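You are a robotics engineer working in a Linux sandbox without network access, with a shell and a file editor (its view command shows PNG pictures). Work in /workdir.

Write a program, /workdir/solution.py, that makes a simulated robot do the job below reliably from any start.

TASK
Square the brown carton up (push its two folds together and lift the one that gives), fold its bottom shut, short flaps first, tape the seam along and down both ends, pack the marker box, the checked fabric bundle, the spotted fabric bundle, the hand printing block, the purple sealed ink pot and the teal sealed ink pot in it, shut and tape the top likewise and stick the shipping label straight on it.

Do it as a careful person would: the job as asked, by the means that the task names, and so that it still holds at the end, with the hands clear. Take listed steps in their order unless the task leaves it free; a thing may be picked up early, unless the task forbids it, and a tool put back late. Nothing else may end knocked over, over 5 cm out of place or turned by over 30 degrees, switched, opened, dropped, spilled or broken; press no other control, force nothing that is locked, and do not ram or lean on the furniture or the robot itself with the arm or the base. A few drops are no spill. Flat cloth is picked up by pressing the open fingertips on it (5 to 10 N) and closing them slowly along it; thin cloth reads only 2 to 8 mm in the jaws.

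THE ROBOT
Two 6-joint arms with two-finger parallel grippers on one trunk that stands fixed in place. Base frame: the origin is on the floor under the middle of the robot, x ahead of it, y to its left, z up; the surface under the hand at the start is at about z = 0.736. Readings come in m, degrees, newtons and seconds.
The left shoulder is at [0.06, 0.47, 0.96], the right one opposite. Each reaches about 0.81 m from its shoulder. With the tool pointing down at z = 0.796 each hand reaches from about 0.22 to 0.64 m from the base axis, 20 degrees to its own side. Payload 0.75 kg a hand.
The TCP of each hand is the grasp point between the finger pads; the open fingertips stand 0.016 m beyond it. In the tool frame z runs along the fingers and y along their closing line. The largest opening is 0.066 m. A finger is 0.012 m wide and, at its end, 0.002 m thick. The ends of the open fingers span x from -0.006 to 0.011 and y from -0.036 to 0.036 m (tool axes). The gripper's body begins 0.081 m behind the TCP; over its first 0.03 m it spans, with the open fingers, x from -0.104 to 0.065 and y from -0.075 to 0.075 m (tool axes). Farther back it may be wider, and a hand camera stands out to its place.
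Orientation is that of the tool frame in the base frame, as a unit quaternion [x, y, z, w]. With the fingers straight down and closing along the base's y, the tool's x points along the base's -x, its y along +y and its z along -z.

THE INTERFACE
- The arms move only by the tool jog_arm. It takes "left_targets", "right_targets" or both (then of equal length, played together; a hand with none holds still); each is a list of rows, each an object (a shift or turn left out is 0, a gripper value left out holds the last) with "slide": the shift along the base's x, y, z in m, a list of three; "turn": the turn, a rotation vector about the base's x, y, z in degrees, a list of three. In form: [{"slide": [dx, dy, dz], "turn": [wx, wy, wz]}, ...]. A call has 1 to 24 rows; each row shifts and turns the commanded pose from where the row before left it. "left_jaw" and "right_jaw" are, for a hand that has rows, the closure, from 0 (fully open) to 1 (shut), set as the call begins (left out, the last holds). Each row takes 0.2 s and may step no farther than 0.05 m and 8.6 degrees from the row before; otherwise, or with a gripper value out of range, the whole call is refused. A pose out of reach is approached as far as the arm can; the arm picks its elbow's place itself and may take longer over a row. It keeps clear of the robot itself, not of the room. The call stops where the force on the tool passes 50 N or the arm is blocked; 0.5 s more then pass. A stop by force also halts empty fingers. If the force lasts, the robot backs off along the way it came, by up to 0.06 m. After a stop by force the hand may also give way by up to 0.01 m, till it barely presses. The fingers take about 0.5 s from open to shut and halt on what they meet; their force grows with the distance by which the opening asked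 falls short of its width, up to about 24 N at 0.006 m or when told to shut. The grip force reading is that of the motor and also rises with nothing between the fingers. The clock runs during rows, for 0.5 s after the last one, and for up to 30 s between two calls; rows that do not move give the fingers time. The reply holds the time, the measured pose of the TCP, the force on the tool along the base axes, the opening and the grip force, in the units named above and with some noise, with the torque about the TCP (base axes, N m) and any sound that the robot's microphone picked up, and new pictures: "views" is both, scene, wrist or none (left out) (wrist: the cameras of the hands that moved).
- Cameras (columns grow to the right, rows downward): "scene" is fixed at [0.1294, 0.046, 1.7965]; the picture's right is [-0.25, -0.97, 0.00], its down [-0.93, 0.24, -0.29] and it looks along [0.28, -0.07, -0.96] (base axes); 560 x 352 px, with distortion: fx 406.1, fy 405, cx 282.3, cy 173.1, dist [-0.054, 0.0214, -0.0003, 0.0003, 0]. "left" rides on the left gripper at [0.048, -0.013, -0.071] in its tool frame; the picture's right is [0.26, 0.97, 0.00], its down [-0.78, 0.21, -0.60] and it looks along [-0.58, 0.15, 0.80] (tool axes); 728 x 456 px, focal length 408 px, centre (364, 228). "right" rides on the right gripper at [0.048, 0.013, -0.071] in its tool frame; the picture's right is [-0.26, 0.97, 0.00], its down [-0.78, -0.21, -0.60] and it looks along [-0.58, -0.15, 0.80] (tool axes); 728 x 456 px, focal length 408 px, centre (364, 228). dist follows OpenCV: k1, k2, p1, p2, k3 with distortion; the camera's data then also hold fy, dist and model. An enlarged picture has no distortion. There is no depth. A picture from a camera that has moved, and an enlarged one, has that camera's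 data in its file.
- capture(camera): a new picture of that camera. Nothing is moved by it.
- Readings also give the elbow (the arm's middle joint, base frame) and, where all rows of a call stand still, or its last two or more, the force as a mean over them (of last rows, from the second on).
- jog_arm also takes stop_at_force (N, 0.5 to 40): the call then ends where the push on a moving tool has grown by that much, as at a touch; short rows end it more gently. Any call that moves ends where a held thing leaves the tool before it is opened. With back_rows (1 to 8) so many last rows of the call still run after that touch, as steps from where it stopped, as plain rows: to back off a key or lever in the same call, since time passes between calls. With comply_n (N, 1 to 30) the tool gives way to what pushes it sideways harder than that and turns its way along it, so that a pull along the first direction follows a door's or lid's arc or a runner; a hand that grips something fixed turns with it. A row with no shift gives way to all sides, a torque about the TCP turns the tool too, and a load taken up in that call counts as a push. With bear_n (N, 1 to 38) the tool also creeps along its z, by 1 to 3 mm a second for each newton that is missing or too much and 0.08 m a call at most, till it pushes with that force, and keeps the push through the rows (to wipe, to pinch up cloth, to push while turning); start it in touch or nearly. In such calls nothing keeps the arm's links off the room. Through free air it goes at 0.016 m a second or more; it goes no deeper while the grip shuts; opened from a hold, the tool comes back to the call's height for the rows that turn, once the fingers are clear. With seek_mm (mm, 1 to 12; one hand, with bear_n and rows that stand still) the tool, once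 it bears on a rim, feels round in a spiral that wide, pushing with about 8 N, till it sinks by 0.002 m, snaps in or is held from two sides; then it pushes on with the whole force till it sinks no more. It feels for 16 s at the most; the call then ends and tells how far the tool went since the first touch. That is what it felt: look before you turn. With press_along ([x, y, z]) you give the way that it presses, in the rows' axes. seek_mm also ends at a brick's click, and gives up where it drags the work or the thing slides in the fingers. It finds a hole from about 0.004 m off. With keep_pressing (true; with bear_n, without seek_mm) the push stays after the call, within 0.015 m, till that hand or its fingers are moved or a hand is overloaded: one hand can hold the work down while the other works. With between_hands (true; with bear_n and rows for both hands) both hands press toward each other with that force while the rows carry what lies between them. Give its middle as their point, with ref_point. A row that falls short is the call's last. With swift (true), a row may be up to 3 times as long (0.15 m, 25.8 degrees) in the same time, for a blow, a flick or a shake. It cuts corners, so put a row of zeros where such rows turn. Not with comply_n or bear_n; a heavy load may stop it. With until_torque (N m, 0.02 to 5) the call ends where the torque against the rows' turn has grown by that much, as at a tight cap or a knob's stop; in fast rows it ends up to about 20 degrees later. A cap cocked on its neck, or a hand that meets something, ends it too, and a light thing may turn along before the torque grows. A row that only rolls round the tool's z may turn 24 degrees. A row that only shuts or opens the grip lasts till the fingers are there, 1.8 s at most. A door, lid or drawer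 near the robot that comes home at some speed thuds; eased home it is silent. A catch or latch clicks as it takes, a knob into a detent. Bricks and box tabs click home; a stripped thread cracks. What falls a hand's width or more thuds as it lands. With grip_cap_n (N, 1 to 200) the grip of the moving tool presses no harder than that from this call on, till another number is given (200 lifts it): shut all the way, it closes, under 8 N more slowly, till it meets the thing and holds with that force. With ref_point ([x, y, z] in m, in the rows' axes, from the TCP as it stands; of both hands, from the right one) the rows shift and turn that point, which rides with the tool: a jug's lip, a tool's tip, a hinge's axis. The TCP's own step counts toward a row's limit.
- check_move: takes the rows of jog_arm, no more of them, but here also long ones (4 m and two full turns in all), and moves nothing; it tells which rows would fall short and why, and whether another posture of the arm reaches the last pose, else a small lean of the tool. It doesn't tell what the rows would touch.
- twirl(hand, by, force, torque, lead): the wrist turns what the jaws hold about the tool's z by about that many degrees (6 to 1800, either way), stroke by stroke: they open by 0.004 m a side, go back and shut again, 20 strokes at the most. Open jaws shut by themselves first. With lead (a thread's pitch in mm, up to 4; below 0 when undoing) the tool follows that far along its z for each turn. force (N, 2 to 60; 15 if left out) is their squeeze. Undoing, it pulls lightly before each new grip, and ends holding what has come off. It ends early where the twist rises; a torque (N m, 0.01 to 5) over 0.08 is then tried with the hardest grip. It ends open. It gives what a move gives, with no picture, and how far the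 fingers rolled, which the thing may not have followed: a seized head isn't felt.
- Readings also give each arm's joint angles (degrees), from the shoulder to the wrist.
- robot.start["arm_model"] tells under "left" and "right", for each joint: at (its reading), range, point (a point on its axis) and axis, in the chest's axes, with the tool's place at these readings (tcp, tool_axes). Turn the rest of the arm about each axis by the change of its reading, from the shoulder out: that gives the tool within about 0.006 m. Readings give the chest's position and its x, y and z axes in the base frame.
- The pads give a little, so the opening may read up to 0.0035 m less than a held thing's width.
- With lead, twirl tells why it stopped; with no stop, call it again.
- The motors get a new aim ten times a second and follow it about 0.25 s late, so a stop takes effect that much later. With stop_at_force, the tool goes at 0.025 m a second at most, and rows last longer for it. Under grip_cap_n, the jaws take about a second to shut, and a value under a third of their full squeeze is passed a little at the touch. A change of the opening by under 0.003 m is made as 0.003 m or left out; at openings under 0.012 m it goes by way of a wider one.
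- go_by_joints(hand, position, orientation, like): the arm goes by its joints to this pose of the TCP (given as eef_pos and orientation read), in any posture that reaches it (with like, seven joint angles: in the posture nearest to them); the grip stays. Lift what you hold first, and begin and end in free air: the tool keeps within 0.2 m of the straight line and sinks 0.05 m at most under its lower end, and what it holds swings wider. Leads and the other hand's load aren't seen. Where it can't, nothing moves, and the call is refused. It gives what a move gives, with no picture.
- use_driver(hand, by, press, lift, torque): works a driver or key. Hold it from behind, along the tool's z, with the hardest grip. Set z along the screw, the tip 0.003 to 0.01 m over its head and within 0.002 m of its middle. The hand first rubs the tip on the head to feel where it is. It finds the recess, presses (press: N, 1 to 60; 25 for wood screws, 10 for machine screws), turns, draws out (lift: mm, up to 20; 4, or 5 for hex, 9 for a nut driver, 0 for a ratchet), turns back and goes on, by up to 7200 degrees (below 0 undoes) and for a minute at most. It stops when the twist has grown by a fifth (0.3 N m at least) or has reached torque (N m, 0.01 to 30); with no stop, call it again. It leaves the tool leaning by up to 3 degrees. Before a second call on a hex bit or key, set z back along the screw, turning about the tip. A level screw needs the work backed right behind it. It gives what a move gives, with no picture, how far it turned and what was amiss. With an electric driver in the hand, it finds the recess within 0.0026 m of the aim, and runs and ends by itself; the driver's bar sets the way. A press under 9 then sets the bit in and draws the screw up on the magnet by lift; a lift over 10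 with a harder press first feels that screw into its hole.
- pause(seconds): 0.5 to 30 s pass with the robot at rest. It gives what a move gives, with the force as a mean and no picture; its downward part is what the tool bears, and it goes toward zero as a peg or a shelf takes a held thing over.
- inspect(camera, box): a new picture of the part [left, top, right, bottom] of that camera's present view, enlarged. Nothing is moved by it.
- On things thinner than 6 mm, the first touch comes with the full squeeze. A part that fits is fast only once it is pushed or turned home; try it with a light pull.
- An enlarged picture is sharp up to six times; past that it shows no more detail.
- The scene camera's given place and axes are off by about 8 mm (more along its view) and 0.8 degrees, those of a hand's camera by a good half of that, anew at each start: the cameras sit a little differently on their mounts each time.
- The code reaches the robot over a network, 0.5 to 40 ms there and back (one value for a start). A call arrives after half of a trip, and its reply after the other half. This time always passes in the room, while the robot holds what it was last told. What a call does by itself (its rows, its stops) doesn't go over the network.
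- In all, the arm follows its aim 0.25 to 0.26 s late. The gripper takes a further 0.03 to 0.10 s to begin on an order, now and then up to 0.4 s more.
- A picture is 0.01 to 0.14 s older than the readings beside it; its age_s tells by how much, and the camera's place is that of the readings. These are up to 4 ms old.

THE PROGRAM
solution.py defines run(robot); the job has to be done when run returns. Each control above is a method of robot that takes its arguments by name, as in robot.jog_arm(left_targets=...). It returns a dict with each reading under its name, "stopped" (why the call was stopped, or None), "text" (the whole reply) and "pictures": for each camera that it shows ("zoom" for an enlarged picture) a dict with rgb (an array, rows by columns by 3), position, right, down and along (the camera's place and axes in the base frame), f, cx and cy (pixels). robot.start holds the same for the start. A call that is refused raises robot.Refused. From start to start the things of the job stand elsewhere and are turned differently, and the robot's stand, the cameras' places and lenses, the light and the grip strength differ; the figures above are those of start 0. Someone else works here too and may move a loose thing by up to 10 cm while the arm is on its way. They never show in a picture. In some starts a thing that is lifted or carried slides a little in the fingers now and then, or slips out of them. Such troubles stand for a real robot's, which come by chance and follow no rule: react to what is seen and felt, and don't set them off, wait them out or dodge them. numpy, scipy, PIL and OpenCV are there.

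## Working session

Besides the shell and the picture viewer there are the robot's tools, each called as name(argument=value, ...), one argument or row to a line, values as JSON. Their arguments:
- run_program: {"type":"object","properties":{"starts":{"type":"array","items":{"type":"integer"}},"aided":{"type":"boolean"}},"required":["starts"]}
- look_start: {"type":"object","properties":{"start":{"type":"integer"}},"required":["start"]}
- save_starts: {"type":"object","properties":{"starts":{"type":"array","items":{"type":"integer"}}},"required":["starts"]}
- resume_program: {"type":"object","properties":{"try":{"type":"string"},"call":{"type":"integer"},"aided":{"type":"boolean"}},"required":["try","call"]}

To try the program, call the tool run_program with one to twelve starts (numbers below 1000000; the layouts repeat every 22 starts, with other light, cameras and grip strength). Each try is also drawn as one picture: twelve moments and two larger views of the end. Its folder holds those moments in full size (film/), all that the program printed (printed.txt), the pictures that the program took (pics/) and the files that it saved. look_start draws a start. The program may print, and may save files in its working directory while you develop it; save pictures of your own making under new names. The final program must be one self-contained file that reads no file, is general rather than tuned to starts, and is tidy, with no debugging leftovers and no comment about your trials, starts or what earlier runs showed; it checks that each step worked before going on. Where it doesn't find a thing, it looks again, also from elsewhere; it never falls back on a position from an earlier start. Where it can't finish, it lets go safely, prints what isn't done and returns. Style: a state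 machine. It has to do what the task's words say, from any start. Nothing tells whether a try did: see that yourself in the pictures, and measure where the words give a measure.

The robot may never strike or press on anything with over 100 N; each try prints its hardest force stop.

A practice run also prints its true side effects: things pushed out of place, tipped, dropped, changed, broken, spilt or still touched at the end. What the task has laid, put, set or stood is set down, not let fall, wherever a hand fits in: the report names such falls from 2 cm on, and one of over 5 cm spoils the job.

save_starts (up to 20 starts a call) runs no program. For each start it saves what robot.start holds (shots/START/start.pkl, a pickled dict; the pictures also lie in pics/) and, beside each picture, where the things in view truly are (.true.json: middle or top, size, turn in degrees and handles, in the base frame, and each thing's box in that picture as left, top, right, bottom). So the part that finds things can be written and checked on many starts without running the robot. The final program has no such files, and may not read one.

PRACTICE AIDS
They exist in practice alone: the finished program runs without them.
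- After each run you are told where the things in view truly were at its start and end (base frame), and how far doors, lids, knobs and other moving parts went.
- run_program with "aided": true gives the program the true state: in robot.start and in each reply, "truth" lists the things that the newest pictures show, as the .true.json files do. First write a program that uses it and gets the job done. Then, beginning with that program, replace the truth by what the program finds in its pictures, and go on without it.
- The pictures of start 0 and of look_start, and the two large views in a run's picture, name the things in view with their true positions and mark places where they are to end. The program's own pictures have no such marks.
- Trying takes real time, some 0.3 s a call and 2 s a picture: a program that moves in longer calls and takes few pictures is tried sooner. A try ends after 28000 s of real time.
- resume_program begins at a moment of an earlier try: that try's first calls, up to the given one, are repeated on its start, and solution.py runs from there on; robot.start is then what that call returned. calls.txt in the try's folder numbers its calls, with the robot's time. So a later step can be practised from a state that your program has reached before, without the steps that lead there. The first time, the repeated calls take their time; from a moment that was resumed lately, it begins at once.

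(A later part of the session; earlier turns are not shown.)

View /workdir/tmp/m.png

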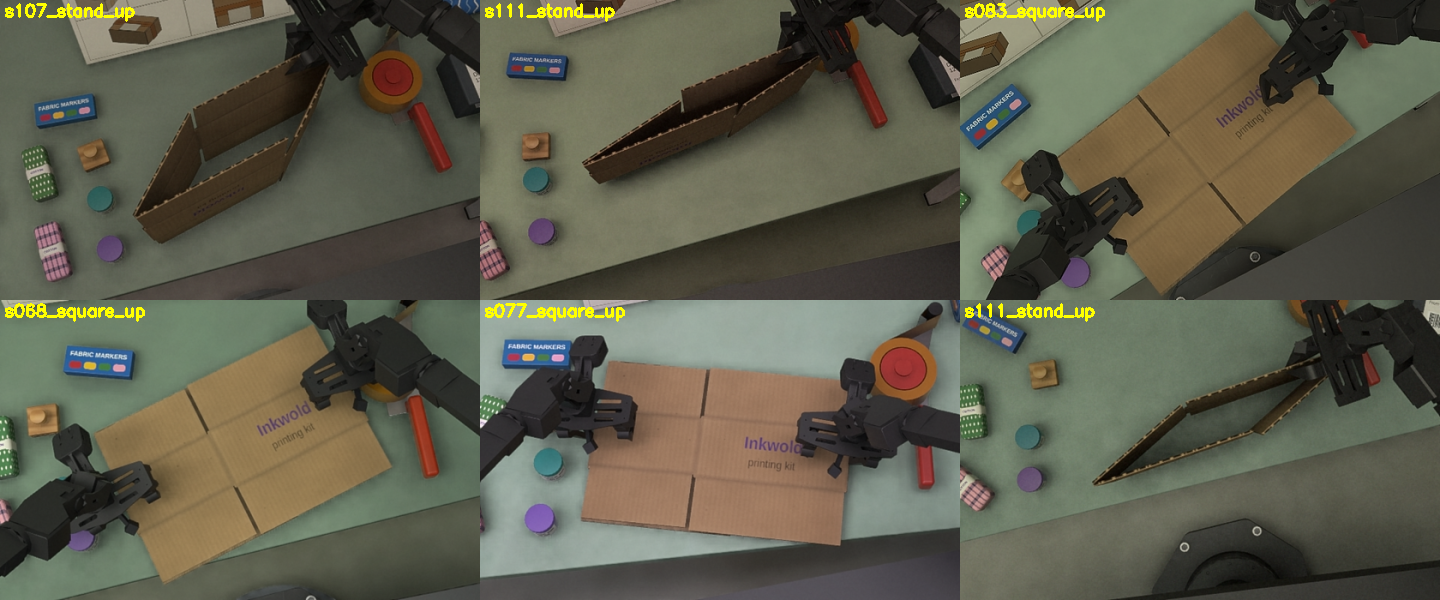

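```bash
cd /workdir; wc -l src/*; cat src/10_geometry.py src/20_rig.py
```

```text
  206 src/10_geometry.py
  312 src/20_rig.py
  164 src/30_calibration.py
  123 src/40_sight.py
   30 src/45_things.py
  139 src/50_carton.py
  465 src/60_job.py
 1439 total
"""Erect, pack, tape and label a carton with two arms."""

import itertools
import math
from collections import Counter, namedtuple
from functools import cached_property

import cv2
import numpy as np
from scipy import optimize, sparse
from scipy.spatial.transform import Rotation


class Trouble(Exception):
    """A step did not work."""


# ---------------------------------------------------------------- geometry
# Lengths are in metres and angles in degrees.

X, Y, UP = np.eye(3)


def vec(*values):
    return np.array(values, float)


def norm(v):
    return float(np.linalg.norm(v))


def unit(v):
    return np.asarray(v, float) / norm(v)


def sin(angle):
    return math.sin(math.radians(angle))


def cos(angle):
    return math.cos(math.radians(angle))


def atan2(y, x):
    return math.degrees(math.atan2(y, x))


def wrap(angle, period=360.0):
    return (angle + period / 2) % period - period / 2


def heading(angle):
    return vec(cos(angle), sin(angle), 0)


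def bearing(v):
    return atan2(v[1], v[0])


def level(v):
    return vec(v[0], v[1], 0)


def rot(axis, angle):
    x, y, z = unit(axis)
    cross = np.array([[0, -z, y], [z, 0, -x], [-y, x, 0]])
    return np.eye(3) + sin(angle) * cross + (1 - cos(angle)) * cross @ cross


def turned(turn):
    return Rotation.from_rotvec(turn, degrees=True).as_matrix()


def turn_of(axes):
    return Rotation.from_matrix(axes).as_rotvec(degrees=True)


def frame(z, y):
    """Axes with the given z, and a y as near to the given one as may be."""
    z = unit(z)
    y = unit(y - z * (y @ z))
    return np.column_stack([np.cross(y, z), y, z])


def pitched(direction, tilt):
    """Tool axes that lean from straight down toward a level direction, with the jaws closing across it."""
    return frame(direction * sin(tilt) - UP * cos(tilt), np.cross(UP, direction))


class Pose(namedtuple("Pose", "p R")):
    """A place and a set of axes."""

    @property
    def yaw(self):
        return bearing(self.R[:, 0])

    def at(self, *local):
        return self.p + self.R @ vec(*local)

    def points(self, local):
        return self.p + np.asarray(local) @ self.R.T

    def local(self, points):
        return (np.asarray(points) - self.p) @ self.R

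    def then(self, other):
        return Pose(self.p + self.R @ other.p, self.R @ other.R)

    def inverse(self):
        return Pose(-self.R.T @ self.p, self.R.T)

    def moved(self, shift):
        return Pose(self.p + shift, self.R)

    def swung(self, point, axis, angle):
        R = rot(axis, angle)
        return Pose(point + R @ (self.p - point), R @ self.R)

    def toward(self, other, share):
        return Pose(self.p + share * (other.p - self.p), turned(share * turn_of(other.R @ self.R.T)) @ self.R)


def placed(x, y, z, yaw):
    return Pose(vec(x, y, z), rot(UP, yaw))


TIP = vec(0.0025, 0, 0.016)
WIDE, SHUT = 0.066, 0.0


def tip_at(point, axes, aside=0.0):
    """The tool pose that brings the fingers' end to a place; `aside` picks a point on their closing line."""
    return Pose(point - axes @ (TIP + aside * Y), axes)


# -------------------------------------------------------------- kinematics
# Joint vectors leave out the fixed third joint. `side` is 1 for the left arm and -1 for the right.

JOINT_RANGE = np.array([[-175, 175], [-104, 70], [2, 178], [-175, 175], [-105, 126], [-175, 175]], float)
UPPER_ARM, FOREARM, HAND = vec(0.06, 0, 0.3), 0.3, 0.1997


def shoulder(side):
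    return vec(0.06, 0.47 * side, 0.96)


def linkage(side, q):
    """The tool pose, and each joint's axis and a point on it."""
    waist = rot(UP, -side * q[0])
    upper = waist @ rot(Y, q[1])
    fore = upper @ rot(Y, q[2])
    rolled = fore @ rot(UP, -side * q[3])
    tool = rolled @ rot(Y, q[4]) @ rot(UP, -side * q[5])
    elbow = shoulder(side) + upper @ UPPER_ARM
    wrist = elbow + fore[:, 2] * FOREARM
    axes = np.array([-side * UP, waist[:, 1], waist[:, 1], -side * fore[:, 2], rolled[:, 1], -side * tool[:, 2]])
    points = np.array([shoulder(side), shoulder(side), elbow, wrist, wrist, wrist])
    return Pose(wrist + tool[:, 2] * HAND, tool), axes, points


def tool_pose(side, q):
    return linkage(side, q)[0]


def joints_for(side, pose, near=None):
    """Joint angles for a tool pose, and how far they stay inside their ranges (negative out of reach)."""
    d = pose.at(0, 0, -HAND) - shoulder(side)
    a, b = norm(UPPER_ARM), FOREARM
    c = min(max(norm(d), 0.02), a + b - 1e-6)
    crank = atan2(UPPER_ARM[0], UPPER_ARM[2])
    lift = atan2(norm(d[:2]), d[2]) - math.degrees(math.acos((a * a + c * c - b * b) / (2 * a * c))) - crank
    bend = 180 - math.degrees(math.acos((a * a + b * b - c * c) / (2 * a * b))) + crank
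    W = (rot(UP, bearing(d)) @ rot(Y, lift + bend)).T @ pose.R
    q = vec(-side * bearing(d), lift, bend, -side * atan2(W[1, 2], W[0, 2]),
            atan2(norm(W[:2, 2]), W[2, 2]), -side * atan2(W[2, 1], -W[2, 0]))
    if near is not None:
        flipped = q * vec(1, 1, 1, 1, -1, 1) + vec(0, 0, 0, 180, 0, 180)
        q = min((near + wrap(option - near) for option in (q, flipped)), key=lambda o: np.abs(o - near).sum())
    margin = min((q - JOINT_RANGE[:, 0]).min(), (JOINT_RANGE[:, 1] - q).min())
    return q, float(min(margin, 1000 * (a + b - norm(d))))


def posture(side, pose, bend=1):
    """Joint angles for a tool pose, with the wrist bent down (1) or up (-1)."""
    q = joints_for(side, pose)[0]
    if bend < 0:
        q = wrap(q * vec(1, 1, 1, 1, -1, 1) + vec(0, 0, 0, 180, 0, 180))
    return q


def ease(q):
    """How far a posture stays from the joints' ends, from a stretched elbow and from a straight wrist."""
    return float(min((q - JOINT_RANGE[:, 0]).min() - 8, (JOINT_RANGE[:, 1] - q).min() - 8, q[2] - 42, abs(q[4]) - 12))


def weight_torques(side, q):
    """The torques (N m) with which the arm's own weight loads its joints."""
    tool, axes, points = linkage(side, q)
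    base, elbow, wrist = points[1:4]
    masses = ((1, 0.8, base + 0.63 * (elbow - base)), (2, 0.33, elbow + 0.37 * (wrist - elbow)),
              (3, 0.42, elbow + 0.83 * (wrist - elbow)), (4, 0.12, tool.at(0, 0, -0.153)),
              (5, 0.55, tool.at(-0.012, 0, -0.1)))
    torques = np.zeros(6)
    for joint, mass, centre in masses:
        torques[:joint + 1] += (np.cross(centre - points, -9.81 * mass * UP) * axes).sum(1)[:joint + 1]
    return torques


# ----------------------------------------------------------------- cameras

# Colours are log(red / green) and log(blue / green), less the same of the table's top.
PALETTE = {"table": (0, 0), "grey": (0.13, 0.1), "card": (0.34, -0.2), "tape": (0.55, -0.8), "red": (1.1, 0),
           "blue": (-0.47, 0.58), "teal": (-0.5, 0.16), "purple": (0.38, 0.62), "pink": (0.42, 0.25),
           "green": (-0.3, -0.3), "lilac": (0.22, 0.35)}


class View:
    """A picture, the pose of its camera (axes: right, down, along) and how the table looks to that camera."""

    def __init__(self, picture, pose, tint=None):
        self.rgb, self.pose, self.tint = picture["rgb"], pose, tint
        self.f = vec(picture["f"], picture.get("fy") or picture["f"])
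        self.centre = vec(picture["cx"], picture["cy"]) - 0.5
        self.dist = picture.get("dist")

    def project(self, points):
        d = self.pose.local(points)
        xy = d[..., :2] / np.maximum(d[..., 2:], 1e-3)
        if self.dist is not None:
            r2 = (xy ** 2).sum(-1, keepdims=True)
            xy = xy * (1 + r2 * (self.dist[0] + r2 * self.dist[1]))
        return self.centre + self.f * xy

    def rays(self, pixels):
        xy = (np.asarray(pixels, float) - self.centre) / self.f
        if self.dist is not None:
            r2 = (xy ** 2).sum(-1, keepdims=True)
            xy = xy / (1 + r2 * (self.dist[0] + r2 * self.dist[1]))
        return np.concatenate([xy, np.ones_like(xy[..., :1])], -1) @ self.pose.R.T

    def at_height(self, pixels, z):
        rays = self.rays(pixels)
        return self.pose.p + rays * ((z - self.pose.p[2]) / rays[..., 2:])

    def shows(self, pixels, border=2):
        rows, columns = self.rgb.shape[:2]
        return ((pixels >= border) & (pixels <= vec(columns, rows) - 1 - border)).all(-1)

    @cached_property
    def shades(self):
        """Each pixel's two colour numbers and its log brightness."""
        red, green, blue = cv2.split(np.log(cv2.GaussianBlur(np.float32(self.rgb), (0, 0), 0.8) + 4))
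        return np.dstack([red - green, blue - green, green])

    @cached_property
    def colours(self):
        shades = self.shades - self.tint
        nearest = np.argmin([((shades[..., :2] - colour) ** 2).sum(-1) for colour in PALETTE.values()], axis=0)
        colours = {name: nearest == index for index, name in enumerate(PALETTE)}
        colours["table"] &= shades[..., 2] > -0.8
        colours["white"] = colours["grey"] & (shades[..., 2] > 0)
        return colours

    def painted(self, *names):
        return np.any([self.colours[name] for name in names], axis=0)


def stated_pose(picture):
    u, _, vt = np.linalg.svd(np.column_stack([picture["right"], picture["down"], picture["along"]]))
    return Pose(np.array(picture["position"], float), u @ vt)


def scene_camera(stated, error):
    return Pose(stated.p + error[:3], turned(error[3:]) @ stated.R)


def hand_camera(side, q, stated, error):
    """Where a hand's camera truly is; `error` holds the joints' zero errors and the shift and turn of its mount."""
    on_tool = tool_pose(side, q).inverse().then(stated)
    return tool_pose(side, q + error[:6]).then(Pose(on_tool.p + error[6:9], turned(error[9:]) @ on_tool.R))


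# -------------------------------------------------------------------- arms

class Arm:
    """One arm: its readings, corrected to true poses, and what it has been told."""

    SAG = vec(0, 0.22, -0.17, 0, 0, 0), vec(0, 0.146, 0.162, 0.69, 0.16, 0.66)
    FRICTION = vec(0.1, 0.2, 0.16, 0.1, 0.2, 0.19), vec(0, 0.083, 0.079, 0.2, 0.064, 0)
    STIFFNESS = vec(73, 220, 260, 57, 100, 9.5)

    def __init__(self, name, side):
        self.name, self.side = name, side
        self.error = np.zeros(12)
        self.push_point = TIP
        self.reading = self.read_q = self.opening = self.tint = self.table = None
        self.aim = self.goal_q = self.push = self.twist = self.trim = self.strain = self.driven = None

    def read(self, reply):
        name = self.name
        self.reading = Pose(np.array(reply[name + "_eef_pos"], float),
                            Rotation.from_quat(reply[name + "_orientation"]).as_matrix())
        coarse = np.delete(reply[name + "_joint angles"], 2)
        fine = joints_for(self.side, self.reading, coarse)[0]
        self.read_q = fine if abs(coarse[4]) > 8 else np.r_[fine[:3], coarse[3:]]
        self.opening = reply[name + "_opening"]

    @property
    def q(self):
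        return self.read_q + self.error[:6]

    @property
    def pose(self):
        return tool_pose(self.side, self.q)

    @property
    def goal(self):
        return tool_pose(self.side, self.goal_q)

    def rest(self):
        """Take note that the robot now aims at the pose where the arm stands."""
        self.aim, self.goal_q = self.reading, self.q
        self.strain = np.zeros(6)
        self.relax()

    def relax(self, push=(0, 0, 0)):
        """From the next move on, press with nothing but the given force."""
        self.push, self.twist, self.trim, self.driven = vec(*push), np.zeros(3), np.zeros(6), np.zeros(6)

    def correct(self, gain=0.85):
        """Trim the aim by what the joints now miss their goal."""
        miss = self.goal_q - self.q
        wanting = np.abs(miss) > vec(0.06, 0.08, 0.08, 0.25, 0.2, 0.4)
        self.trim = np.clip(self.trim + gain * miss * wanting, -3, 3)
        self.driven = np.where(wanting, np.sign(miss), self.driven)

    def levers(self, q):
        tool, axes, points = linkage(self.side, q)
        return np.cross(axes, tool.at(*self.push_point) - points)

    def lag(self):
        return self.goal.at(*self.push_point) - self.pose.at(*self.push_point)

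    def give(self, direction):
        """How far the hand yields along a direction for each newton."""
        return float(((self.levers(self.goal_q) @ direction) ** 2 / self.STIFFNESS).sum())

    def aims(self, track):
        """The poses to command so that the joints follow a track in spite of sag, friction and the push wanted."""
        torques = self.levers(track[-1]) @ self.push + linkage(self.side, track[-1])[1] @ self.twist
        strains = np.linspace(self.strain, self.trim + np.degrees(torques / self.STIFFNESS), len(track) + 1)
        aims = []
        for q, strain in zip(track, strains[1:]):
            self.driven = np.clip(self.driven + (q - self.goal_q) / 0.1, -1, 1)
            self.goal_q, self.strain = q, strain
            load = weight_torques(self.side, q)
            lead = (self.FRICTION[0] + self.FRICTION[1] * np.abs(load)) * self.driven - self.SAG[0] - self.SAG[1] * load
            aims.append(tool_pose(self.side, q - self.error[:6] + lead + strain))
        return aims

    def row_to(self, aim):
        row = {"slide": (aim.p - self.aim.p).tolist(), "turn": turn_of(aim.R @ self.aim.R.T).tolist()}
        self.aim = aim
        return row


def steps_between(a, b, slide, turn):
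    return math.ceil(max(norm(b.p - a.p) / slide, norm(turn_of(b.R @ a.R.T)) / turn, 1e-9))


def subdivided(paths, slide, turn):
    """Paths of equal length, given from their starts, in steps that are small enough and keep time."""
    steps = {arm: [] for arm in paths}
    for leg in range(1, len(next(iter(paths.values())))):
        count = max(steps_between(path[leg - 1], path[leg], slide, turn) for path in paths.values())
        for arm, path in paths.items():
            steps[arm] += [path[leg - 1].toward(path[leg], step / count) for step in range(1, count + 1)]
    return steps


class Rig:
    """The robot, moved and seen in true coordinates."""

    ROW_TIME, MAX_ROWS, MAX_SLIDE, MAX_TURN = 0.2, 24, 0.049, 8.5

    def __init__(self, robot):
        self.robot = robot
        self.left, self.right = self.arms = Arm("left", 1), Arm("right", -1)
        self.scene_error, self.scene_tint = np.zeros(6), None
        self.scene_picture = robot.start["pictures"]["scene"]
        self.reply = None
        self.note(robot.start)
        for arm in self.arms:
            arm.rest()

    def note(self, reply):
        if "left_eef_pos" in reply:
            self.reply = reply
            for arm in self.arms:
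                arm.read(reply)

    def call(self, control, **arguments):
        try:
            reply = getattr(self.robot, control)(**arguments)
        except self.robot.Refused as refusal:
            raise Trouble(f"{control} was refused: {refusal}") from refusal
        self.note(reply)
        return reply

    def drive(self, arms, control, **arguments):
        """A call that moves arms. Where it is cut short, they are left aiming at where they stand."""
        try:
            reply = self.call(control, **arguments)
            if reply["stopped"] or "out of reach" in reply["text"]:
                raise Trouble(reply["stopped"] or "a pose was out of reach")
        except Trouble:
            for arm in arms:
                arm.rest()
            raise

    def heard(self, sound):
        return sound in (self.reply.get("heard") or "")

    def go_by_joints(self, arm, q):
        """Go to a posture through free air; afterwards the robot's aim is known exactly."""
        arm.aim = arm.aims([q])[0]
        self.drive([arm], "go_by_joints", hand=arm.name, position=arm.aim.p.tolist(), like=np.insert(q, 2, 0).tolist(),
                   orientation=Rotation.from_matrix(arm.aim.R).as_quat().tolist())

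    def cross(self, arm, track, **options):
        """Play a joint track in free air; where the wrist passes through straight, only going by joints works."""
        track = np.vstack([arm.goal_q, track])
        bend = track[:, 4] * np.sign(track[-1, 4])
        if bend.min() < 0:
            before = max(np.flatnonzero(bend < -12), default=0)
            after = min(np.flatnonzero(bend > 12), default=len(track) - 1)
            self.play({arm: track[:before + 1]}, **options)
            self.go_by_joints(arm, track[after])
            track = track[after:]
        self.play({arm: track}, **options)

    def play(self, tracks, jaws=None, **options):
        """Play joint tracks of equal length, a row for each entry; `jaws` gives openings."""
        options.update({arm.name + "_jaw": 1 - opening / WIDE for arm, opening in (jaws or {}).items() if arm in tracks})
        aims = subdivided({arm: [arm.aim] + arm.aims(track) for arm, track in tracks.items()},
                          self.MAX_SLIDE, self.MAX_TURN)
        length = len(next(iter(aims.values())))
        for part in np.array_split(np.arange(length), math.ceil(length / self.MAX_ROWS)):
            rows = {arm.name + "_targets": [arm.row_to(aims[arm][i]) for i in part] for arm in tracks}
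            self.drive(tracks, "jog_arm", **rows, **options)

    def pace(self, speed):
        """The shift and the turn of a row at a speed."""
        return speed * self.ROW_TIME, float(np.clip(speed * self.ROW_TIME * 230, 2, 7))

    def move(self, paths, speed=0.15, **options):
        """Take each hand straight to a pose, or through a list of poses; all hands keep step."""
        paths = {arm: [arm.goal] + ([path] if isinstance(path, Pose) else list(path)) for arm, path in paths.items()}
        tracks = {arm: [arm.goal_q] for arm in paths}
        for arm, poses in subdivided(paths, *self.pace(speed)).items():
            for pose in poses:
                q, margin = joints_for(arm.side, pose, tracks[arm][-1])
                if margin < 0:
                    raise Trouble(f"the {arm.name} hand cannot reach {np.round(pose.p, 2)}")
                tracks[arm].append(q)
        self.play({arm: track[1:] for arm, track in tracks.items()}, **options)

    def swing(self, postures, speed=0.2, **options):
        """Take each arm to a posture by even turns of its joints."""
        rows = 1
        for arm, q in postures.items():
            if (q < JOINT_RANGE[:, 0]).any() or (q > JOINT_RANGE[:, 1]).any() or q[2] < 20:
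                raise Trouble(f"the {arm.name} arm cannot take the posture {np.round(q)}")
            way = {arm: [tool_pose(arm.side, q) for q in np.linspace(arm.goal_q, q, 3)]}
            rows = max(rows, len(subdivided(way, *self.pace(speed))[arm]), math.ceil(np.abs(q - arm.goal_q).max() / 8))
        tracks = {arm: np.linspace(arm.goal_q, q, rows + 1)[1:] for arm, q in postures.items()}
        if all(q[4] * arm.goal_q[4] > 0 for arm, q in postures.items()):
            self.play(tracks, **options)
        else:
            for arm, track in tracks.items():
                self.cross(arm, track, **options)

    def hold(self, *arms, rows=1, **options):
        self.play({arm: [arm.goal_q] * rows for arm in arms}, **options)

    def grip(self, openings, **options):
        self.hold(*openings, rows=3, jaws=openings, **options)

    def settle(self, *arms, within=0.0012, tries=3):
        """Trim the aim of hands that stand in free air until they are where they were sent."""
        for _ in range(tries):
            off = [arm for arm in arms if norm(arm.pose.p - arm.goal.p) > within]
            if not off:
                return
            for arm in off:
                arm.correct()
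            self.hold(*off)

    def view_of(self, picture, arm=None):
        stated = stated_pose(picture)
        if arm is None:
            return View(picture, scene_camera(stated, self.scene_error), self.scene_tint)
        return View(picture, hand_camera(arm.side, arm.read_q, stated, arm.error), arm.tint)

    def look(self, arm):
        return self.view_of(self.call("capture", camera=arm.name)["pictures"][arm.name], arm)

    def enlarge(self, centre, radius):
        """The scene camera's picture of what lies within a radius of a point, as the robot gives it."""
        whole = self.view_of(self.scene_picture)
        size = vec(*whole.rgb.shape[1::-1])
        half = np.minimum(whole.f[0] * radius / norm(centre - whole.pose.p) * size / size[1], size / 2)
        middle = np.clip(whole.project(centre), half, size - half)
        box = [int(round(v)) for v in (*(middle - half), *(middle + half))]
        return self.call("inspect", camera="scene", box=box)["pictures"]["zoom"]

    def overlook(self, centre, radius):
        return self.view_of(self.enlarge(centre, radius))
```

```bash
cd /workdir; cat src/30_calibration.py src/40_sight.py src/45_things.py
```

```text
# ------------------------------------------------------------- calibration
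# The joints' zeros and the cameras' mounts are off. They are found by matching features between pictures
# taken in many postures and adjusting the errors and the features' places until all pictures agree.

PARKED = vec(-15, -32, 112, 0, 100, -15)
SURVEY = np.array([
    (-9, 14, 120, 77, 86, -42), (-4, 2, 143, 104, 63, -46), (-14, -16, 131, 91, 54, 63), (-9, -1, 125, 105, 50, 69),
    (31, 24, 50, 43, 93, 77), (22, 36, 33, 45, 107, 78), (62, -4, 92, -28, 63, 138), (61, -5, 146, -101, 52, 37),
    (36, 45, 27, -16, 111, -37), (49, 23, 47, -20, 96, -109), (69, -2, 98, -75, 71, -126),
    (62, -13, 131, -98, 40, -118), (25, -10, 105, 0, 70, 0), (5, 0, 100, 10, 100, -20)], float)
ERROR_SPREAD = np.r_[np.tile([4.0] * 5 + [2.0] + [0.004] * 3 + [0.4] * 3, 2), [0.008] * 3 + [0.8] * 3]


class Shot:
    """A picture's features, and how its camera's pose follows from the errors (left arm, right arm, scene)."""

    def __init__(self, picture, arm=None):
        self.picture, self.stated = picture, stated_pose(picture)
        self.side, self.q = (arm.side, arm.read_q) if arm else (0, None)
        self.columns = {1: slice(0, 12), -1: slice(12, 24), 0: slice(24, 30)}[self.side]
        grey = cv2.cvtColor(picture["rgb"], cv2.COLOR_RGB2GRAY)
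        grey = cv2.convertScaleAbs(grey, alpha=220 / max(np.percentile(grey, 99), 60))
        lit = cv2.erode(cv2.morphologyEx(grey, cv2.MORPH_CLOSE, np.ones((15, 15), np.uint8)), np.ones((9, 9), np.uint8))
        points, marks = cv2.SIFT_create(1500, contrastThreshold=0.025).detectAndCompute(grey, np.uint8(lit > 50))
        pixels = np.array([point.pt for point in points]).reshape(-1, 2) + 0.25
        self.xy = (pixels - vec(picture["cx"], picture["cy"])) / picture["f"]
        self.marks = np.sqrt(marks / marks.sum(1, keepdims=True)) if len(points) else np.zeros((0, 128))

    def pose(self, errors):
        if self.side:
            return hand_camera(self.side, self.q, self.stated, errors[self.columns])
        return scene_camera(self.stated, errors[self.columns])

    def slopes(self, errors):
        """How the camera shifts and turns (in radians) with each error."""
        slopes, degree = np.zeros((6, 30)), math.radians(1)
        if self.side:
            tool, axes, points = linkage(self.side, self.q + errors[self.columns][:6])
            none = np.zeros((3, 3))
            slopes[:, self.columns] = np.block([[np.cross(axes, self.pose(errors).p - points).T * degree, tool.R, none],
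                                                [axes.T * degree, none, tool.R * degree]])
        else:
            slopes[:, self.columns] = np.diag([1, 1, 1, degree, degree, degree])
        return slopes

    def rays(self, errors):
        rays = np.c_[self.xy, np.ones(len(self.xy))] @ self.pose(errors).R.T
        return rays / np.linalg.norm(rays, axis=1, keepdims=True)

    def view(self, errors):
        return View(self.picture, self.pose(errors))


def matches(a, b, errors):
    """Pairs of features that look alike and fit one relative pose of the two cameras."""
    if min(len(a.xy), len(b.xy)) < 10 or a.side == b.side == 0:
        return []
    likeness = a.marks @ b.marks.T
    best = np.argpartition(-likeness, 1, axis=1)[:, :2]
    gaps = np.sqrt(np.maximum(2 - 2 * np.take_along_axis(likeness, best, 1), 0))
    mutual = likeness.argmax(0)[best[:, 0]] == np.arange(len(best))
    i = np.flatnonzero(mutual & (gaps[:, 0] < 0.75 * gaps[:, 1]))
    j = best[i, 0]
    across = np.cross(a.rays(errors)[i], b.rays(errors)[j])
    near = np.abs(across @ (a.pose(errors).p - b.pose(errors).p)) < 0.1 * np.linalg.norm(across, axis=1)
    i, j = i[near], j[near]
    if len(i) < 10:
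        return []
    fitting = cv2.findEssentialMat(a.xy[i], b.xy[j], np.eye(3), cv2.RANSAC, 0.999, 0.0025)[1]
    if fitting is None or np.count_nonzero(fitting) < 10:
        return []
    return zip(i[fitting.ravel() > 0], j[fitting.ravel() > 0])


def landmarks(shots, errors):
    """Places of features seen in several shots, and their sightings as rows (shot, landmark, x, y)."""
    first = np.cumsum([0] + [len(shot.xy) for shot in shots])
    links = np.array([(first[m] + i, first[n] + j) for m, a in enumerate(shots) for n, b in enumerate(shots[:m])
                      for i, j in matches(a, b, errors)]).reshape(-1, 2)
    graph = sparse.coo_matrix((np.ones(len(links)), links.T), shape=(first[-1], first[-1]))
    group = sparse.csgraph.connected_components(graph, directed=False)[1]
    owner = np.repeat(np.arange(len(shots)), np.diff(first))
    xy, rays = np.vstack([shot.xy for shot in shots]), np.vstack([shot.rays(errors) for shot in shots])
    eyes = np.array([shot.pose(errors).p for shot in shots])[owner]
    places, sightings = [], []
    for label in np.flatnonzero(np.bincount(group) >= 3):
        members = np.flatnonzero(group == label)
        across = np.eye(3) - rays[members, :, None] * rays[members, None, :]
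        if len(set(owner[members])) < len(members) or np.linalg.eigvalsh(across.sum(0))[0] < 0.02:
            continue
        place = np.linalg.solve(across.sum(0), np.einsum("nij,nj->i", across, eyes[members]))
        if 0.2 < place[0] < 1.3 and 0.6 < place[2] < 1.4:
            sightings += [(owner[k], len(places), *xy[k]) for k in members]
            places.append(place)
    return np.array(places), np.array(sightings).reshape(-1, 4)


def adjust(shots):
    """The errors that make the shots agree, and the number of well fitting sightings in each shot."""
    errors = np.zeros(30)
    places, sightings = landmarks(shots, errors)
    if len(places) < 30:
        return errors, np.zeros(len(shots))
    shot_of, place_of = sightings[:, :2].astype(int).T
    sharpness = np.array([min(shot.picture["f"], 700) for shot in shots])[shot_of]
    for step in range(30):
        poses = [shot.pose(errors) for shot in shots]
        axes = np.array([pose.R for pose in poses])[shot_of]
        offset = places[place_of] - np.array([pose.p for pose in poses])[shot_of]
        seen = np.einsum("nji,nj->ni", axes, offset)
        depth = np.maximum(seen[:, 2:], 0.03)
        miss = (seen[:, :2] / depth - sightings[:, 2:]) * sharpness[:, None]
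        weight = 1 / (1 + (miss ** 2).sum(1) / max(1.2, 40 * 0.75 ** step) ** 2)
        lens = np.concatenate([np.broadcast_to(np.eye(2), (len(seen), 2, 2)), -(seen[:, :2] / depth)[..., None]], 2)
        by_place = np.einsum("nab,ncb->nac", lens, axes) * (sharpness[:, None] / depth)[..., None]
        by_pose = np.concatenate([-by_place, np.cross(by_place, offset[:, None])], 2)
        by_error = by_pose @ np.array([shot.slopes(errors) for shot in shots])[shot_of]
        slopes = np.concatenate([by_place, by_error, miss[..., None]], 2)
        own = np.zeros((len(places), 3, 34))
        np.add.at(own, place_of, np.einsum("n,nai,naj->nij", weight, by_place, slopes))
        solved = np.linalg.solve(own[:, :, :3] + 10 * np.eye(3), own[:, :, 3:])
        reduced = (np.einsum("n,nai,naj->ij", weight, by_error, slopes[..., 3:], optimize=True)
                   - np.einsum("pai,paj->ij", own[:, :, 3:33], solved))
        prior = 4 / ERROR_SPREAD ** 2
        change = -np.linalg.solve(reduced[:, :30] + np.diag(prior), reduced[:, 30] + prior * errors)
        errors = errors + change
        places = places - solved[:, :, 30] - solved[:, :, :30] @ change
    return errors, np.bincount(shot_of[np.linalg.norm(miss, axis=1) < 2], minlength=len(shots))


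def survey(rig, postures):
    """Shots from both hands in the given postures, then from the scene camera with the arms parked."""
    shots = []
    for q in postures:
        rig.swing({arm: q for arm in rig.arms})
        rig.hold(*rig.arms, rows=2, views="wrist")
        shots += [Shot(rig.reply["pictures"][arm.name], arm) for arm in rig.arms]
    rig.swing({arm: PARKED for arm in rig.arms})
    for centre in ((0.77, 0.1, 0.86), (0.77, -0.1, 0.86), (0.55, 0.32, 0.75), (0.38, 0.32, 0.75), (0.43, -0.05, 0.75),
                   (0.45, -0.45, 0.78), (0.7, -0.55, 0.78), (0.87, 0.48, 0.78)):
        shots.append(Shot(rig.enlarge(vec(*centre), 0.13)))
    return shots


def calibrate(rig):
    """Find and apply the errors, and learn how the table looks to each camera. Returns the views taken."""
    shots = survey(rig, SURVEY)
    errors, sightings = adjust(shots)
    if np.median(sightings) < 30:
        shots += survey(rig, SURVEY + vec(4, -3, 0, 6, -4, 10))
        errors, sightings = adjust(shots)
    if np.median(sightings) < 15:
        raise Trouble("the cameras' pictures do not fit together")
    for arm, error in zip(rig.arms, errors[:24].reshape(2, 12)):
        arm.goal_q, arm.error = arm.goal_q + error[:6] - arm.error[:6], error
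    rig.scene_error = errors[24:]
    views = {side: [shot.view(errors) for shot in shots if shot.side == side] for side in (1, -1, 0)}
    rig.left.tint, rig.right.tint, rig.scene_tint = tints = [table_tint(group) for group in views.values()]
    for group, tint in zip(views.values(), tints):
        for view in group:
            view.tint = tint
    return views[1] + views[-1]


# ------------------------------------------------------------------- sight
# A thing is a list of convex pieces and a set of colours. It is found by moving its outline about until that
# covers as much of its colours, and as little of the table, as it can.

TABLE = 0.736


def brick(low, high):
    return np.array(list(itertools.product(*zip(low, high))), float)


def drum(x, y, radius, low, high):
    return np.array([vec(x, y, z) + radius * heading(a) for a in range(0, 360, 15) for z in (low, high)])


def outline(view, pieces):
    mask = np.zeros(view.rgb.shape[:2], np.uint8)
    for piece in pieces:
        corners = np.int32(np.clip(view.project(piece), -4000, 4000) * 16)
        cv2.fillConvexPoly(mask, cv2.convexHull(corners), 1, shift=4)
    return mask


def fit(views, colours, shape, guess, steps, stiffness=0.0):
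    """The numbers, near a guess, for which `shape` gives the pieces that fit the views best."""
    evidence = [np.float32(view.painted(*colours)) - np.float32(view.painted("table")) for view in views]
    guess, steps = vec(*guess), vec(*steps)

    def misfit(change):
        pieces = shape(*(guess + change * steps))
        covered = sum(float(np.vdot(e, outline(view, pieces))) for view, e in zip(views, evidence))
        return stiffness * change @ change - covered

    change = np.zeros(len(guess))
    for size in (1, -0.6, 0.25):
        simplex = np.vstack([change, change + size * np.eye(len(guess))])
        change = optimize.minimize(misfit, change, method="Nelder-Mead",
                                   options={"initial_simplex": simplex, "xatol": 0.02, "fatol": 5}).x
    return guess + change * steps


def share(view, colours, region):
    """How much of a region of a view shows these colours."""
    return float(view.painted(*colours)[region > 0].sum() / max(np.count_nonzero(region), 1))


def blobs(view, colours, height, size, count=8):
    """The places at a height where patches of these colours and of about this size show, the clearest first."""
    cell = size / 12
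    grid = np.stack(np.meshgrid(np.arange(0.1, 0.95, cell), np.arange(-0.85, 0.85, cell), [height]), -1)[:, :, 0]
    columns, rows = np.float32(view.project(grid)).transpose(2, 0, 1)
    plan = cv2.remap(np.float32(view.painted(*colours)), columns, rows, cv2.INTER_LINEAR)
    patch = cv2.GaussianBlur(plan, (0, 0), 3.5) - cv2.GaussianBlur(plan, (0, 0), 8)
    peaks = (patch == cv2.dilate(patch, np.ones((9, 9)))) & (patch > 0.08)
    return grid[peaks][np.argsort(-patch[peaks])[:count]]


def table_tint(views):
    """How the table's top looks to a camera: it is the least red of the large things there."""
    grid = np.array([(x, y, TABLE) for x in np.arange(0.36, 0.8, 0.01) for y in np.arange(-0.65, 0.5, 0.01)])
    samples = []
    for view in views:
        pixels = view.project(grid)
        columns, rows = np.int32(pixels[view.shows(pixels)]).T
        samples.append(view.shades[rows, columns])
    samples = np.vstack(samples)
    samples = samples[samples[:, 2] > np.percentile(samples[:, 2], 75) - 0.6]
    tint = np.median(samples[samples[:, 0] < np.percentile(samples[:, 0], 35)], axis=0)
    for _ in range(5):
        tint = np.median(samples[np.linalg.norm(samples[:, :2] - tint[:2], axis=1) < 0.06], axis=0)
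    return tint


def table_edge(view, height):
    """The near edge of the table, as a pose on it whose x points across the table."""
    grid = np.stack(np.meshgrid(np.arange(0.1, 0.55, 0.003), np.arange(-0.55, 0.55, 0.01), [0]), -1)[:, :, 0]
    top, options = np.float32(view.painted("table") * np.exp(2 * view.shades[..., 2])), []
    for yaw in np.arange(-20, 20, 0.5):
        columns, rows = np.float32(view.project(placed(0, 0, height, yaw).points(grid))).transpose(2, 0, 1)
        profile = cv2.remap(top, columns, rows, cv2.INTER_LINEAR).mean(0)
        rise = np.convolve(profile, [1, 1, 1, 1, 0, -1, -1, -1, -1], "valid")
        options.append((rise.max(), grid[0, rise.argmax() + 4, 0], yaw))
    _, distance, yaw = max(options)
    return Pose(distance * heading(yaw) + height * UP, rot(UP, yaw))


class Thing:
    """A loose thing. Its pieces are given about its foot, with x along it; `pose` is where it was last seen."""

    def __init__(self, name, colours, pieces, patch, period, patch_at=(0, 0)):
        self.name, self.colours, self.pieces = name, colours, pieces
        self.patch, self.patch_at, self.period = patch, vec(*patch_at, 0), period
        self.low, self.high = np.vstack(pieces).min(0), np.vstack(pieces).max(0)
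        self.pose = None

    def at(self, pose):
        return [pose.points(piece) for piece in self.pieces]

    def likeness(self, view, pose):
        """Near 1 where the outline is full of the thing's colours, and neither they nor paper lie round it."""
        inside = outline(view, self.at(pose))
        wide = [np.vstack([piece + 0.018 * heading(a) for a in range(0, 360, 60)]) for piece in self.at(pose)]
        own = share(view, self.colours, inside)
        return min(2 * own, 0.8 + 0.2 * own) - 1.5 * share(view, (*self.colours, "white"), outline(view, wide) > inside)

    def refine(self, views, pose):
        x, y, yaw = fit(views, self.colours, lambda x, y, yaw: self.at(placed(x, y, pose.p[2], yaw)),
                        (*pose.p[:2], pose.yaw), (0.008, 0.008, 10))
        return placed(x, y, pose.p[2], wrap(yaw, self.period))

    def search(self, view, height, near=None):
        """The pose, with its origin at a height, where the view shows the thing, or None."""
        options = []
        for spot in blobs(view, self.colours, height + self.high[2], self.patch):
            if near is None or norm(level(spot - near)) < 0.3:
                turns = [placed(*spot[:2], height, yaw) for yaw in range(0, self.period, 15)]
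                turns = [pose.moved(-pose.R @ self.patch_at) for pose in turns]
                pose = max(turns, key=lambda pose: share(view, self.colours, outline(view, self.at(pose))))
                options.append(self.refine([view], pose))
        best = max(options, key=lambda pose: self.likeness(view, pose), default=None)
        return best if best and self.likeness(view, best) > 0.4 else None


def goods():
    return [
        Thing("marker box", ("blue",), [brick((-0.055, -0.0225, 0), (0.055, 0.0225, 0.02))], 0.07, 180),
        Thing("checked fabric bundle", ("pink",), [brick((-0.049, -0.02, 0.005), (0.049, 0.02, 0.028))], 0.08, 180),
        Thing("spotted fabric bundle", ("green",), [brick((-0.049, -0.02, 0.005), (0.049, 0.02, 0.028))], 0.08, 180),
        Thing("hand printing block", ("card",), [brick((-0.024, -0.024, 0.003), (0.024, 0.024, 0.02)), drum(0, 0, 0.011, 0.02, 0.043)], 0.05, 90),
        Thing("purple ink pot", ("purple",), [drum(0, 0, 0.022, 0.03, 0.041)], 0.045, 15),
        Thing("teal ink pot", ("teal",), [drum(0, 0, 0.022, 0.03, 0.041)], 0.045, 15)]


def tape_gun():
    return Thing("tape gun", ("red", "tape"), [drum(-0.1045, 0.059, 0.054, -0.024, 0.024),
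                                               brick((-0.294, 0.023, -0.012), (-0.165, 0.045, 0.012))], 0.11, 360, (-0.1045, 0.059))


def shipping_label():
    return Thing("shipping label", ("white",), [brick((-0.057, -0.038, 0), (0.057, 0.038, 0))], 0.09, 180)


# The gun's frame has its origin in the roller, x from the handle toward the roller and z along the roller's axle.
ROLLER, GUN_HEIGHT, HANDLE, LABEL_HEIGHT = 0.012, 0.029, 0.022, 0.075
GUN_GRIP = tip_at(vec(-0.17, 0.034, -0.023), pitched(X, 39))


def gun_taping(y, z, lean):
    """The gun's pose in the frame of the carton's lid, with its roller on the seam's plane."""
    forward, aside = -UP * cos(lean) - Y * sin(lean), -Y * cos(lean) + UP * sin(lean)
    return Pose(vec(0, y, z), np.column_stack([forward, aside, np.cross(forward, aside)]))
```

```bash
cd /workdir; cat src/50_carton.py
```

```text
# -------------------------------------------------------------- the carton
# Its frame has the origin in the middle of the end that it stands on, x toward the back wall, y along the seam
# toward the left wall and z up the walls. `corner` is the angle between its walls: 2 when flat, 90 when square.

HALF_LONG, HALF_WIDE, WALL, FLAP, BOARD = 0.12, 0.085, 0.101, 0.0855, 0.0035
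TUBE = WALL + 2 * FLAP
CARD = ("card", "tape")
LEFT, RIGHT, BACK, FRONT = range(4)


def lying(x, y, table, yaw, corner):
    """The frame of a carton that lies on its front wall, its middle over (x, y) and its bottom toward the robot."""
    away = heading(yaw)
    return Pose(vec(x, y, table + BOARD + HALF_WIDE * sin(corner)) + away * TUBE / 2,
                np.column_stack([UP, np.cross(UP, away), -away]))


class Flap:
    """One of the four upper flaps; its fold is 0 when it stands in line with its wall and 90 when it is shut."""

    def __init__(self, hinge, inward, up, half_length):
        self.hinge, self.inward, self.up, self.half_length = hinge, inward, up, half_length
        self.axis = np.cross(up, inward)

    def outward(self, fold):
        return self.up * sin(fold) - self.inward * cos(fold)

    def point(self, fold, radius, along):
        """A point of its outer face."""
        return (self.hinge + self.axis * along + radius * (self.up * cos(fold) + self.inward * sin(fold))
                + BOARD * self.outward(fold))

    def sheet(self, fold, length):
        outer = [self.point(fold, radius, along) for radius in (0, length) for along in (-self.half_length, self.half_length)]
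        return np.vstack([outer, outer - BOARD * self.outward(fold)])

    def torque(self, fold):
        """About what it takes to crease it (N m)."""
        return np.interp(fold, [0, 5, 22, 55, 75, 90], [0, 1.8, 3.2, 3.9, 3.9, 3.2]) * self.half_length


class Carton(namedtuple("Carton", "pose corner upright")):
    """The carton as it was last seen; it is upright once it stands on its shut bottom."""

    @property
    def rim(self):
        return WALL + (BOARD if self.upright else FLAP)

    @property
    def lid(self):
        """The frame in the middle of the shut flaps' upper face."""
        return self.pose.moved((self.rim + 0.0015) * UP)

    @property
    def middle(self):
        return self.pose.at(0, 0, (self.rim + FLAP) / 2)

    @property
    def squared(self):
        """The carton as it would stand if it were squared up while its back wall is held."""
        shift = HALF_WIDE * (heading(self.corner - 90) - X)
        return Carton(self.pose.moved(self.pose.R @ shift), 90, self.upright)

    @property
    def flaps(self):
        across = heading(self.corner - 90)
        ends = [(sign * HALF_LONG * Y - BOARD * UP, -sign * heading(self.corner), HALF_WIDE) for sign in (1, -1)]
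        sides = [(sign * HALF_WIDE * across, -sign * X, HALF_LONG) for sign in (1, -1)]
        return [Flap(self.pose.at(*(hinge + self.rim * UP)), self.pose.R @ inward, self.pose.R[:, 2], half_length)
                for hinge, inward, half_length in ends + sides]

    def pieces(self, folds=(0, 0, 0, 0)):
        pieces = [flap.sheet(fold, FLAP) for flap, fold in zip(self.flaps, folds)]
        walls = [flap.sheet(0, -self.pose.local(flap.hinge)[2]) for flap in self.flaps]
        return pieces + ([np.vstack(walls)] if self.upright else walls)


def straddle(crease, yaw, corner, gap=0.0):
    """Tool poses (left, right) in which the open jaws straddle the two folds of a carton that rests on a crease."""
    left = heading(yaw + 90)
    front = atan2(HALF_WIDE * sin(corner), HALF_LONG + HALF_WIDE * cos(corner)) * np.interp(corner, [2, 20], [0, 1])
    front += np.interp(corner, [70, 120], [0, 8])
    end = corner - front
    spread = np.interp(corner, [2, 45, 90], [12, 14, 25])
    seated = np.interp(corner, [22, 45], [0, 1])
    poses = []
    for side, length, lower, upper in ((1, 2 * HALF_LONG, front, end), (-1, 2 * HALF_WIDE, end, front)):
        out, tilt = side * left, upper + spread
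        rising, under = out * cos(lower) + UP * sin(lower), out * sin(lower) - UP * cos(lower)
        tip = (crease + rising * (length - seated * WIDE * sin(spread) / sin(corner)) + under * seated * BOARD
               + out * gap - side * UP * np.interp(corner, [2, 20], [0.0012, 0]))
        axes = frame(-out * sin(tilt) - UP * cos(tilt), left * cos(tilt) - side * UP * sin(tilt))
        poses.append(tip_at(tip, axes, side * WIDE / 2))
    return poses


def back_pinch(bend):
    """The right hand's pose on the back flap of the open tube, in the carton's frame, with that flap bent in."""
    axes = frame(vec(0, sin(30), -cos(30)), X)
    return tip_at(vec(HALF_WIDE + BOARD / 2, -0.04, TUBE - 0.04), axes).swung(vec(HALF_WIDE, 0, WALL + FLAP), Y, -bend)


def standing_track(q, start, end):
    """The right arm's joint track that turns the pinched tube from one frame to another, just clear of the table."""
    corners = np.vstack(Carton(Pose(HALF_WIDE * (X - heading(-46)), np.eye(3)), 44, False).pieces())
    middle, final, track = corners.mean(0), posture(-1, end.moved(0.012 * UP).then(back_pinch(8))), []
    for done in np.linspace(0, 1, 37)[1:]:
        even = q + (final - q) * done
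        held = back_pinch(np.interp(done, [0, 0.3, 1], [-18, 10, 8])).inverse()
        wanted = start.at(*middle) * (1 - done) + end.at(*middle) * done
        wanted[2] = end.p[2] + np.interp(done, [0, 0.2, 0.5, 1], [0, 0, 0.018, 0.012])

        def miss(arm_joints):
            tube = tool_pose(-1, np.r_[arm_joints, even[3:]]).then(held)
            return np.r_[tube.at(*middle)[:2], tube.points(corners)[:, 2].min()] - wanted

        track.append(np.r_[optimize.least_squares(miss, even[:3]).x, even[3:]])
    return track


def touching(point, outward, axes, aside=0.0):
    """The tool pose in which the edge of a fingertip rests on a face at a point."""
    return tip_at(point + outward * (np.abs(outward @ axes) @ vec(0.006, 0.0012, 0)), axes, aside)


class Stroke(namedtuple("Stroke", "arm flap radius along axes aside", defaults=[0.0])):
    """How a fingertip folds a flap: where it touches the flap, and how the hand is held."""

    def point(self, fold):
        return self.flap.point(fold, self.radius, self.along)

    def pose(self, fold, gap=0.0):
        outward = self.flap.outward(fold)
        return touching(self.point(fold) + gap * outward, outward, self.axes, self.aside)

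    def force(self, fold):
        return self.flap.torque(fold) / self.radius
```

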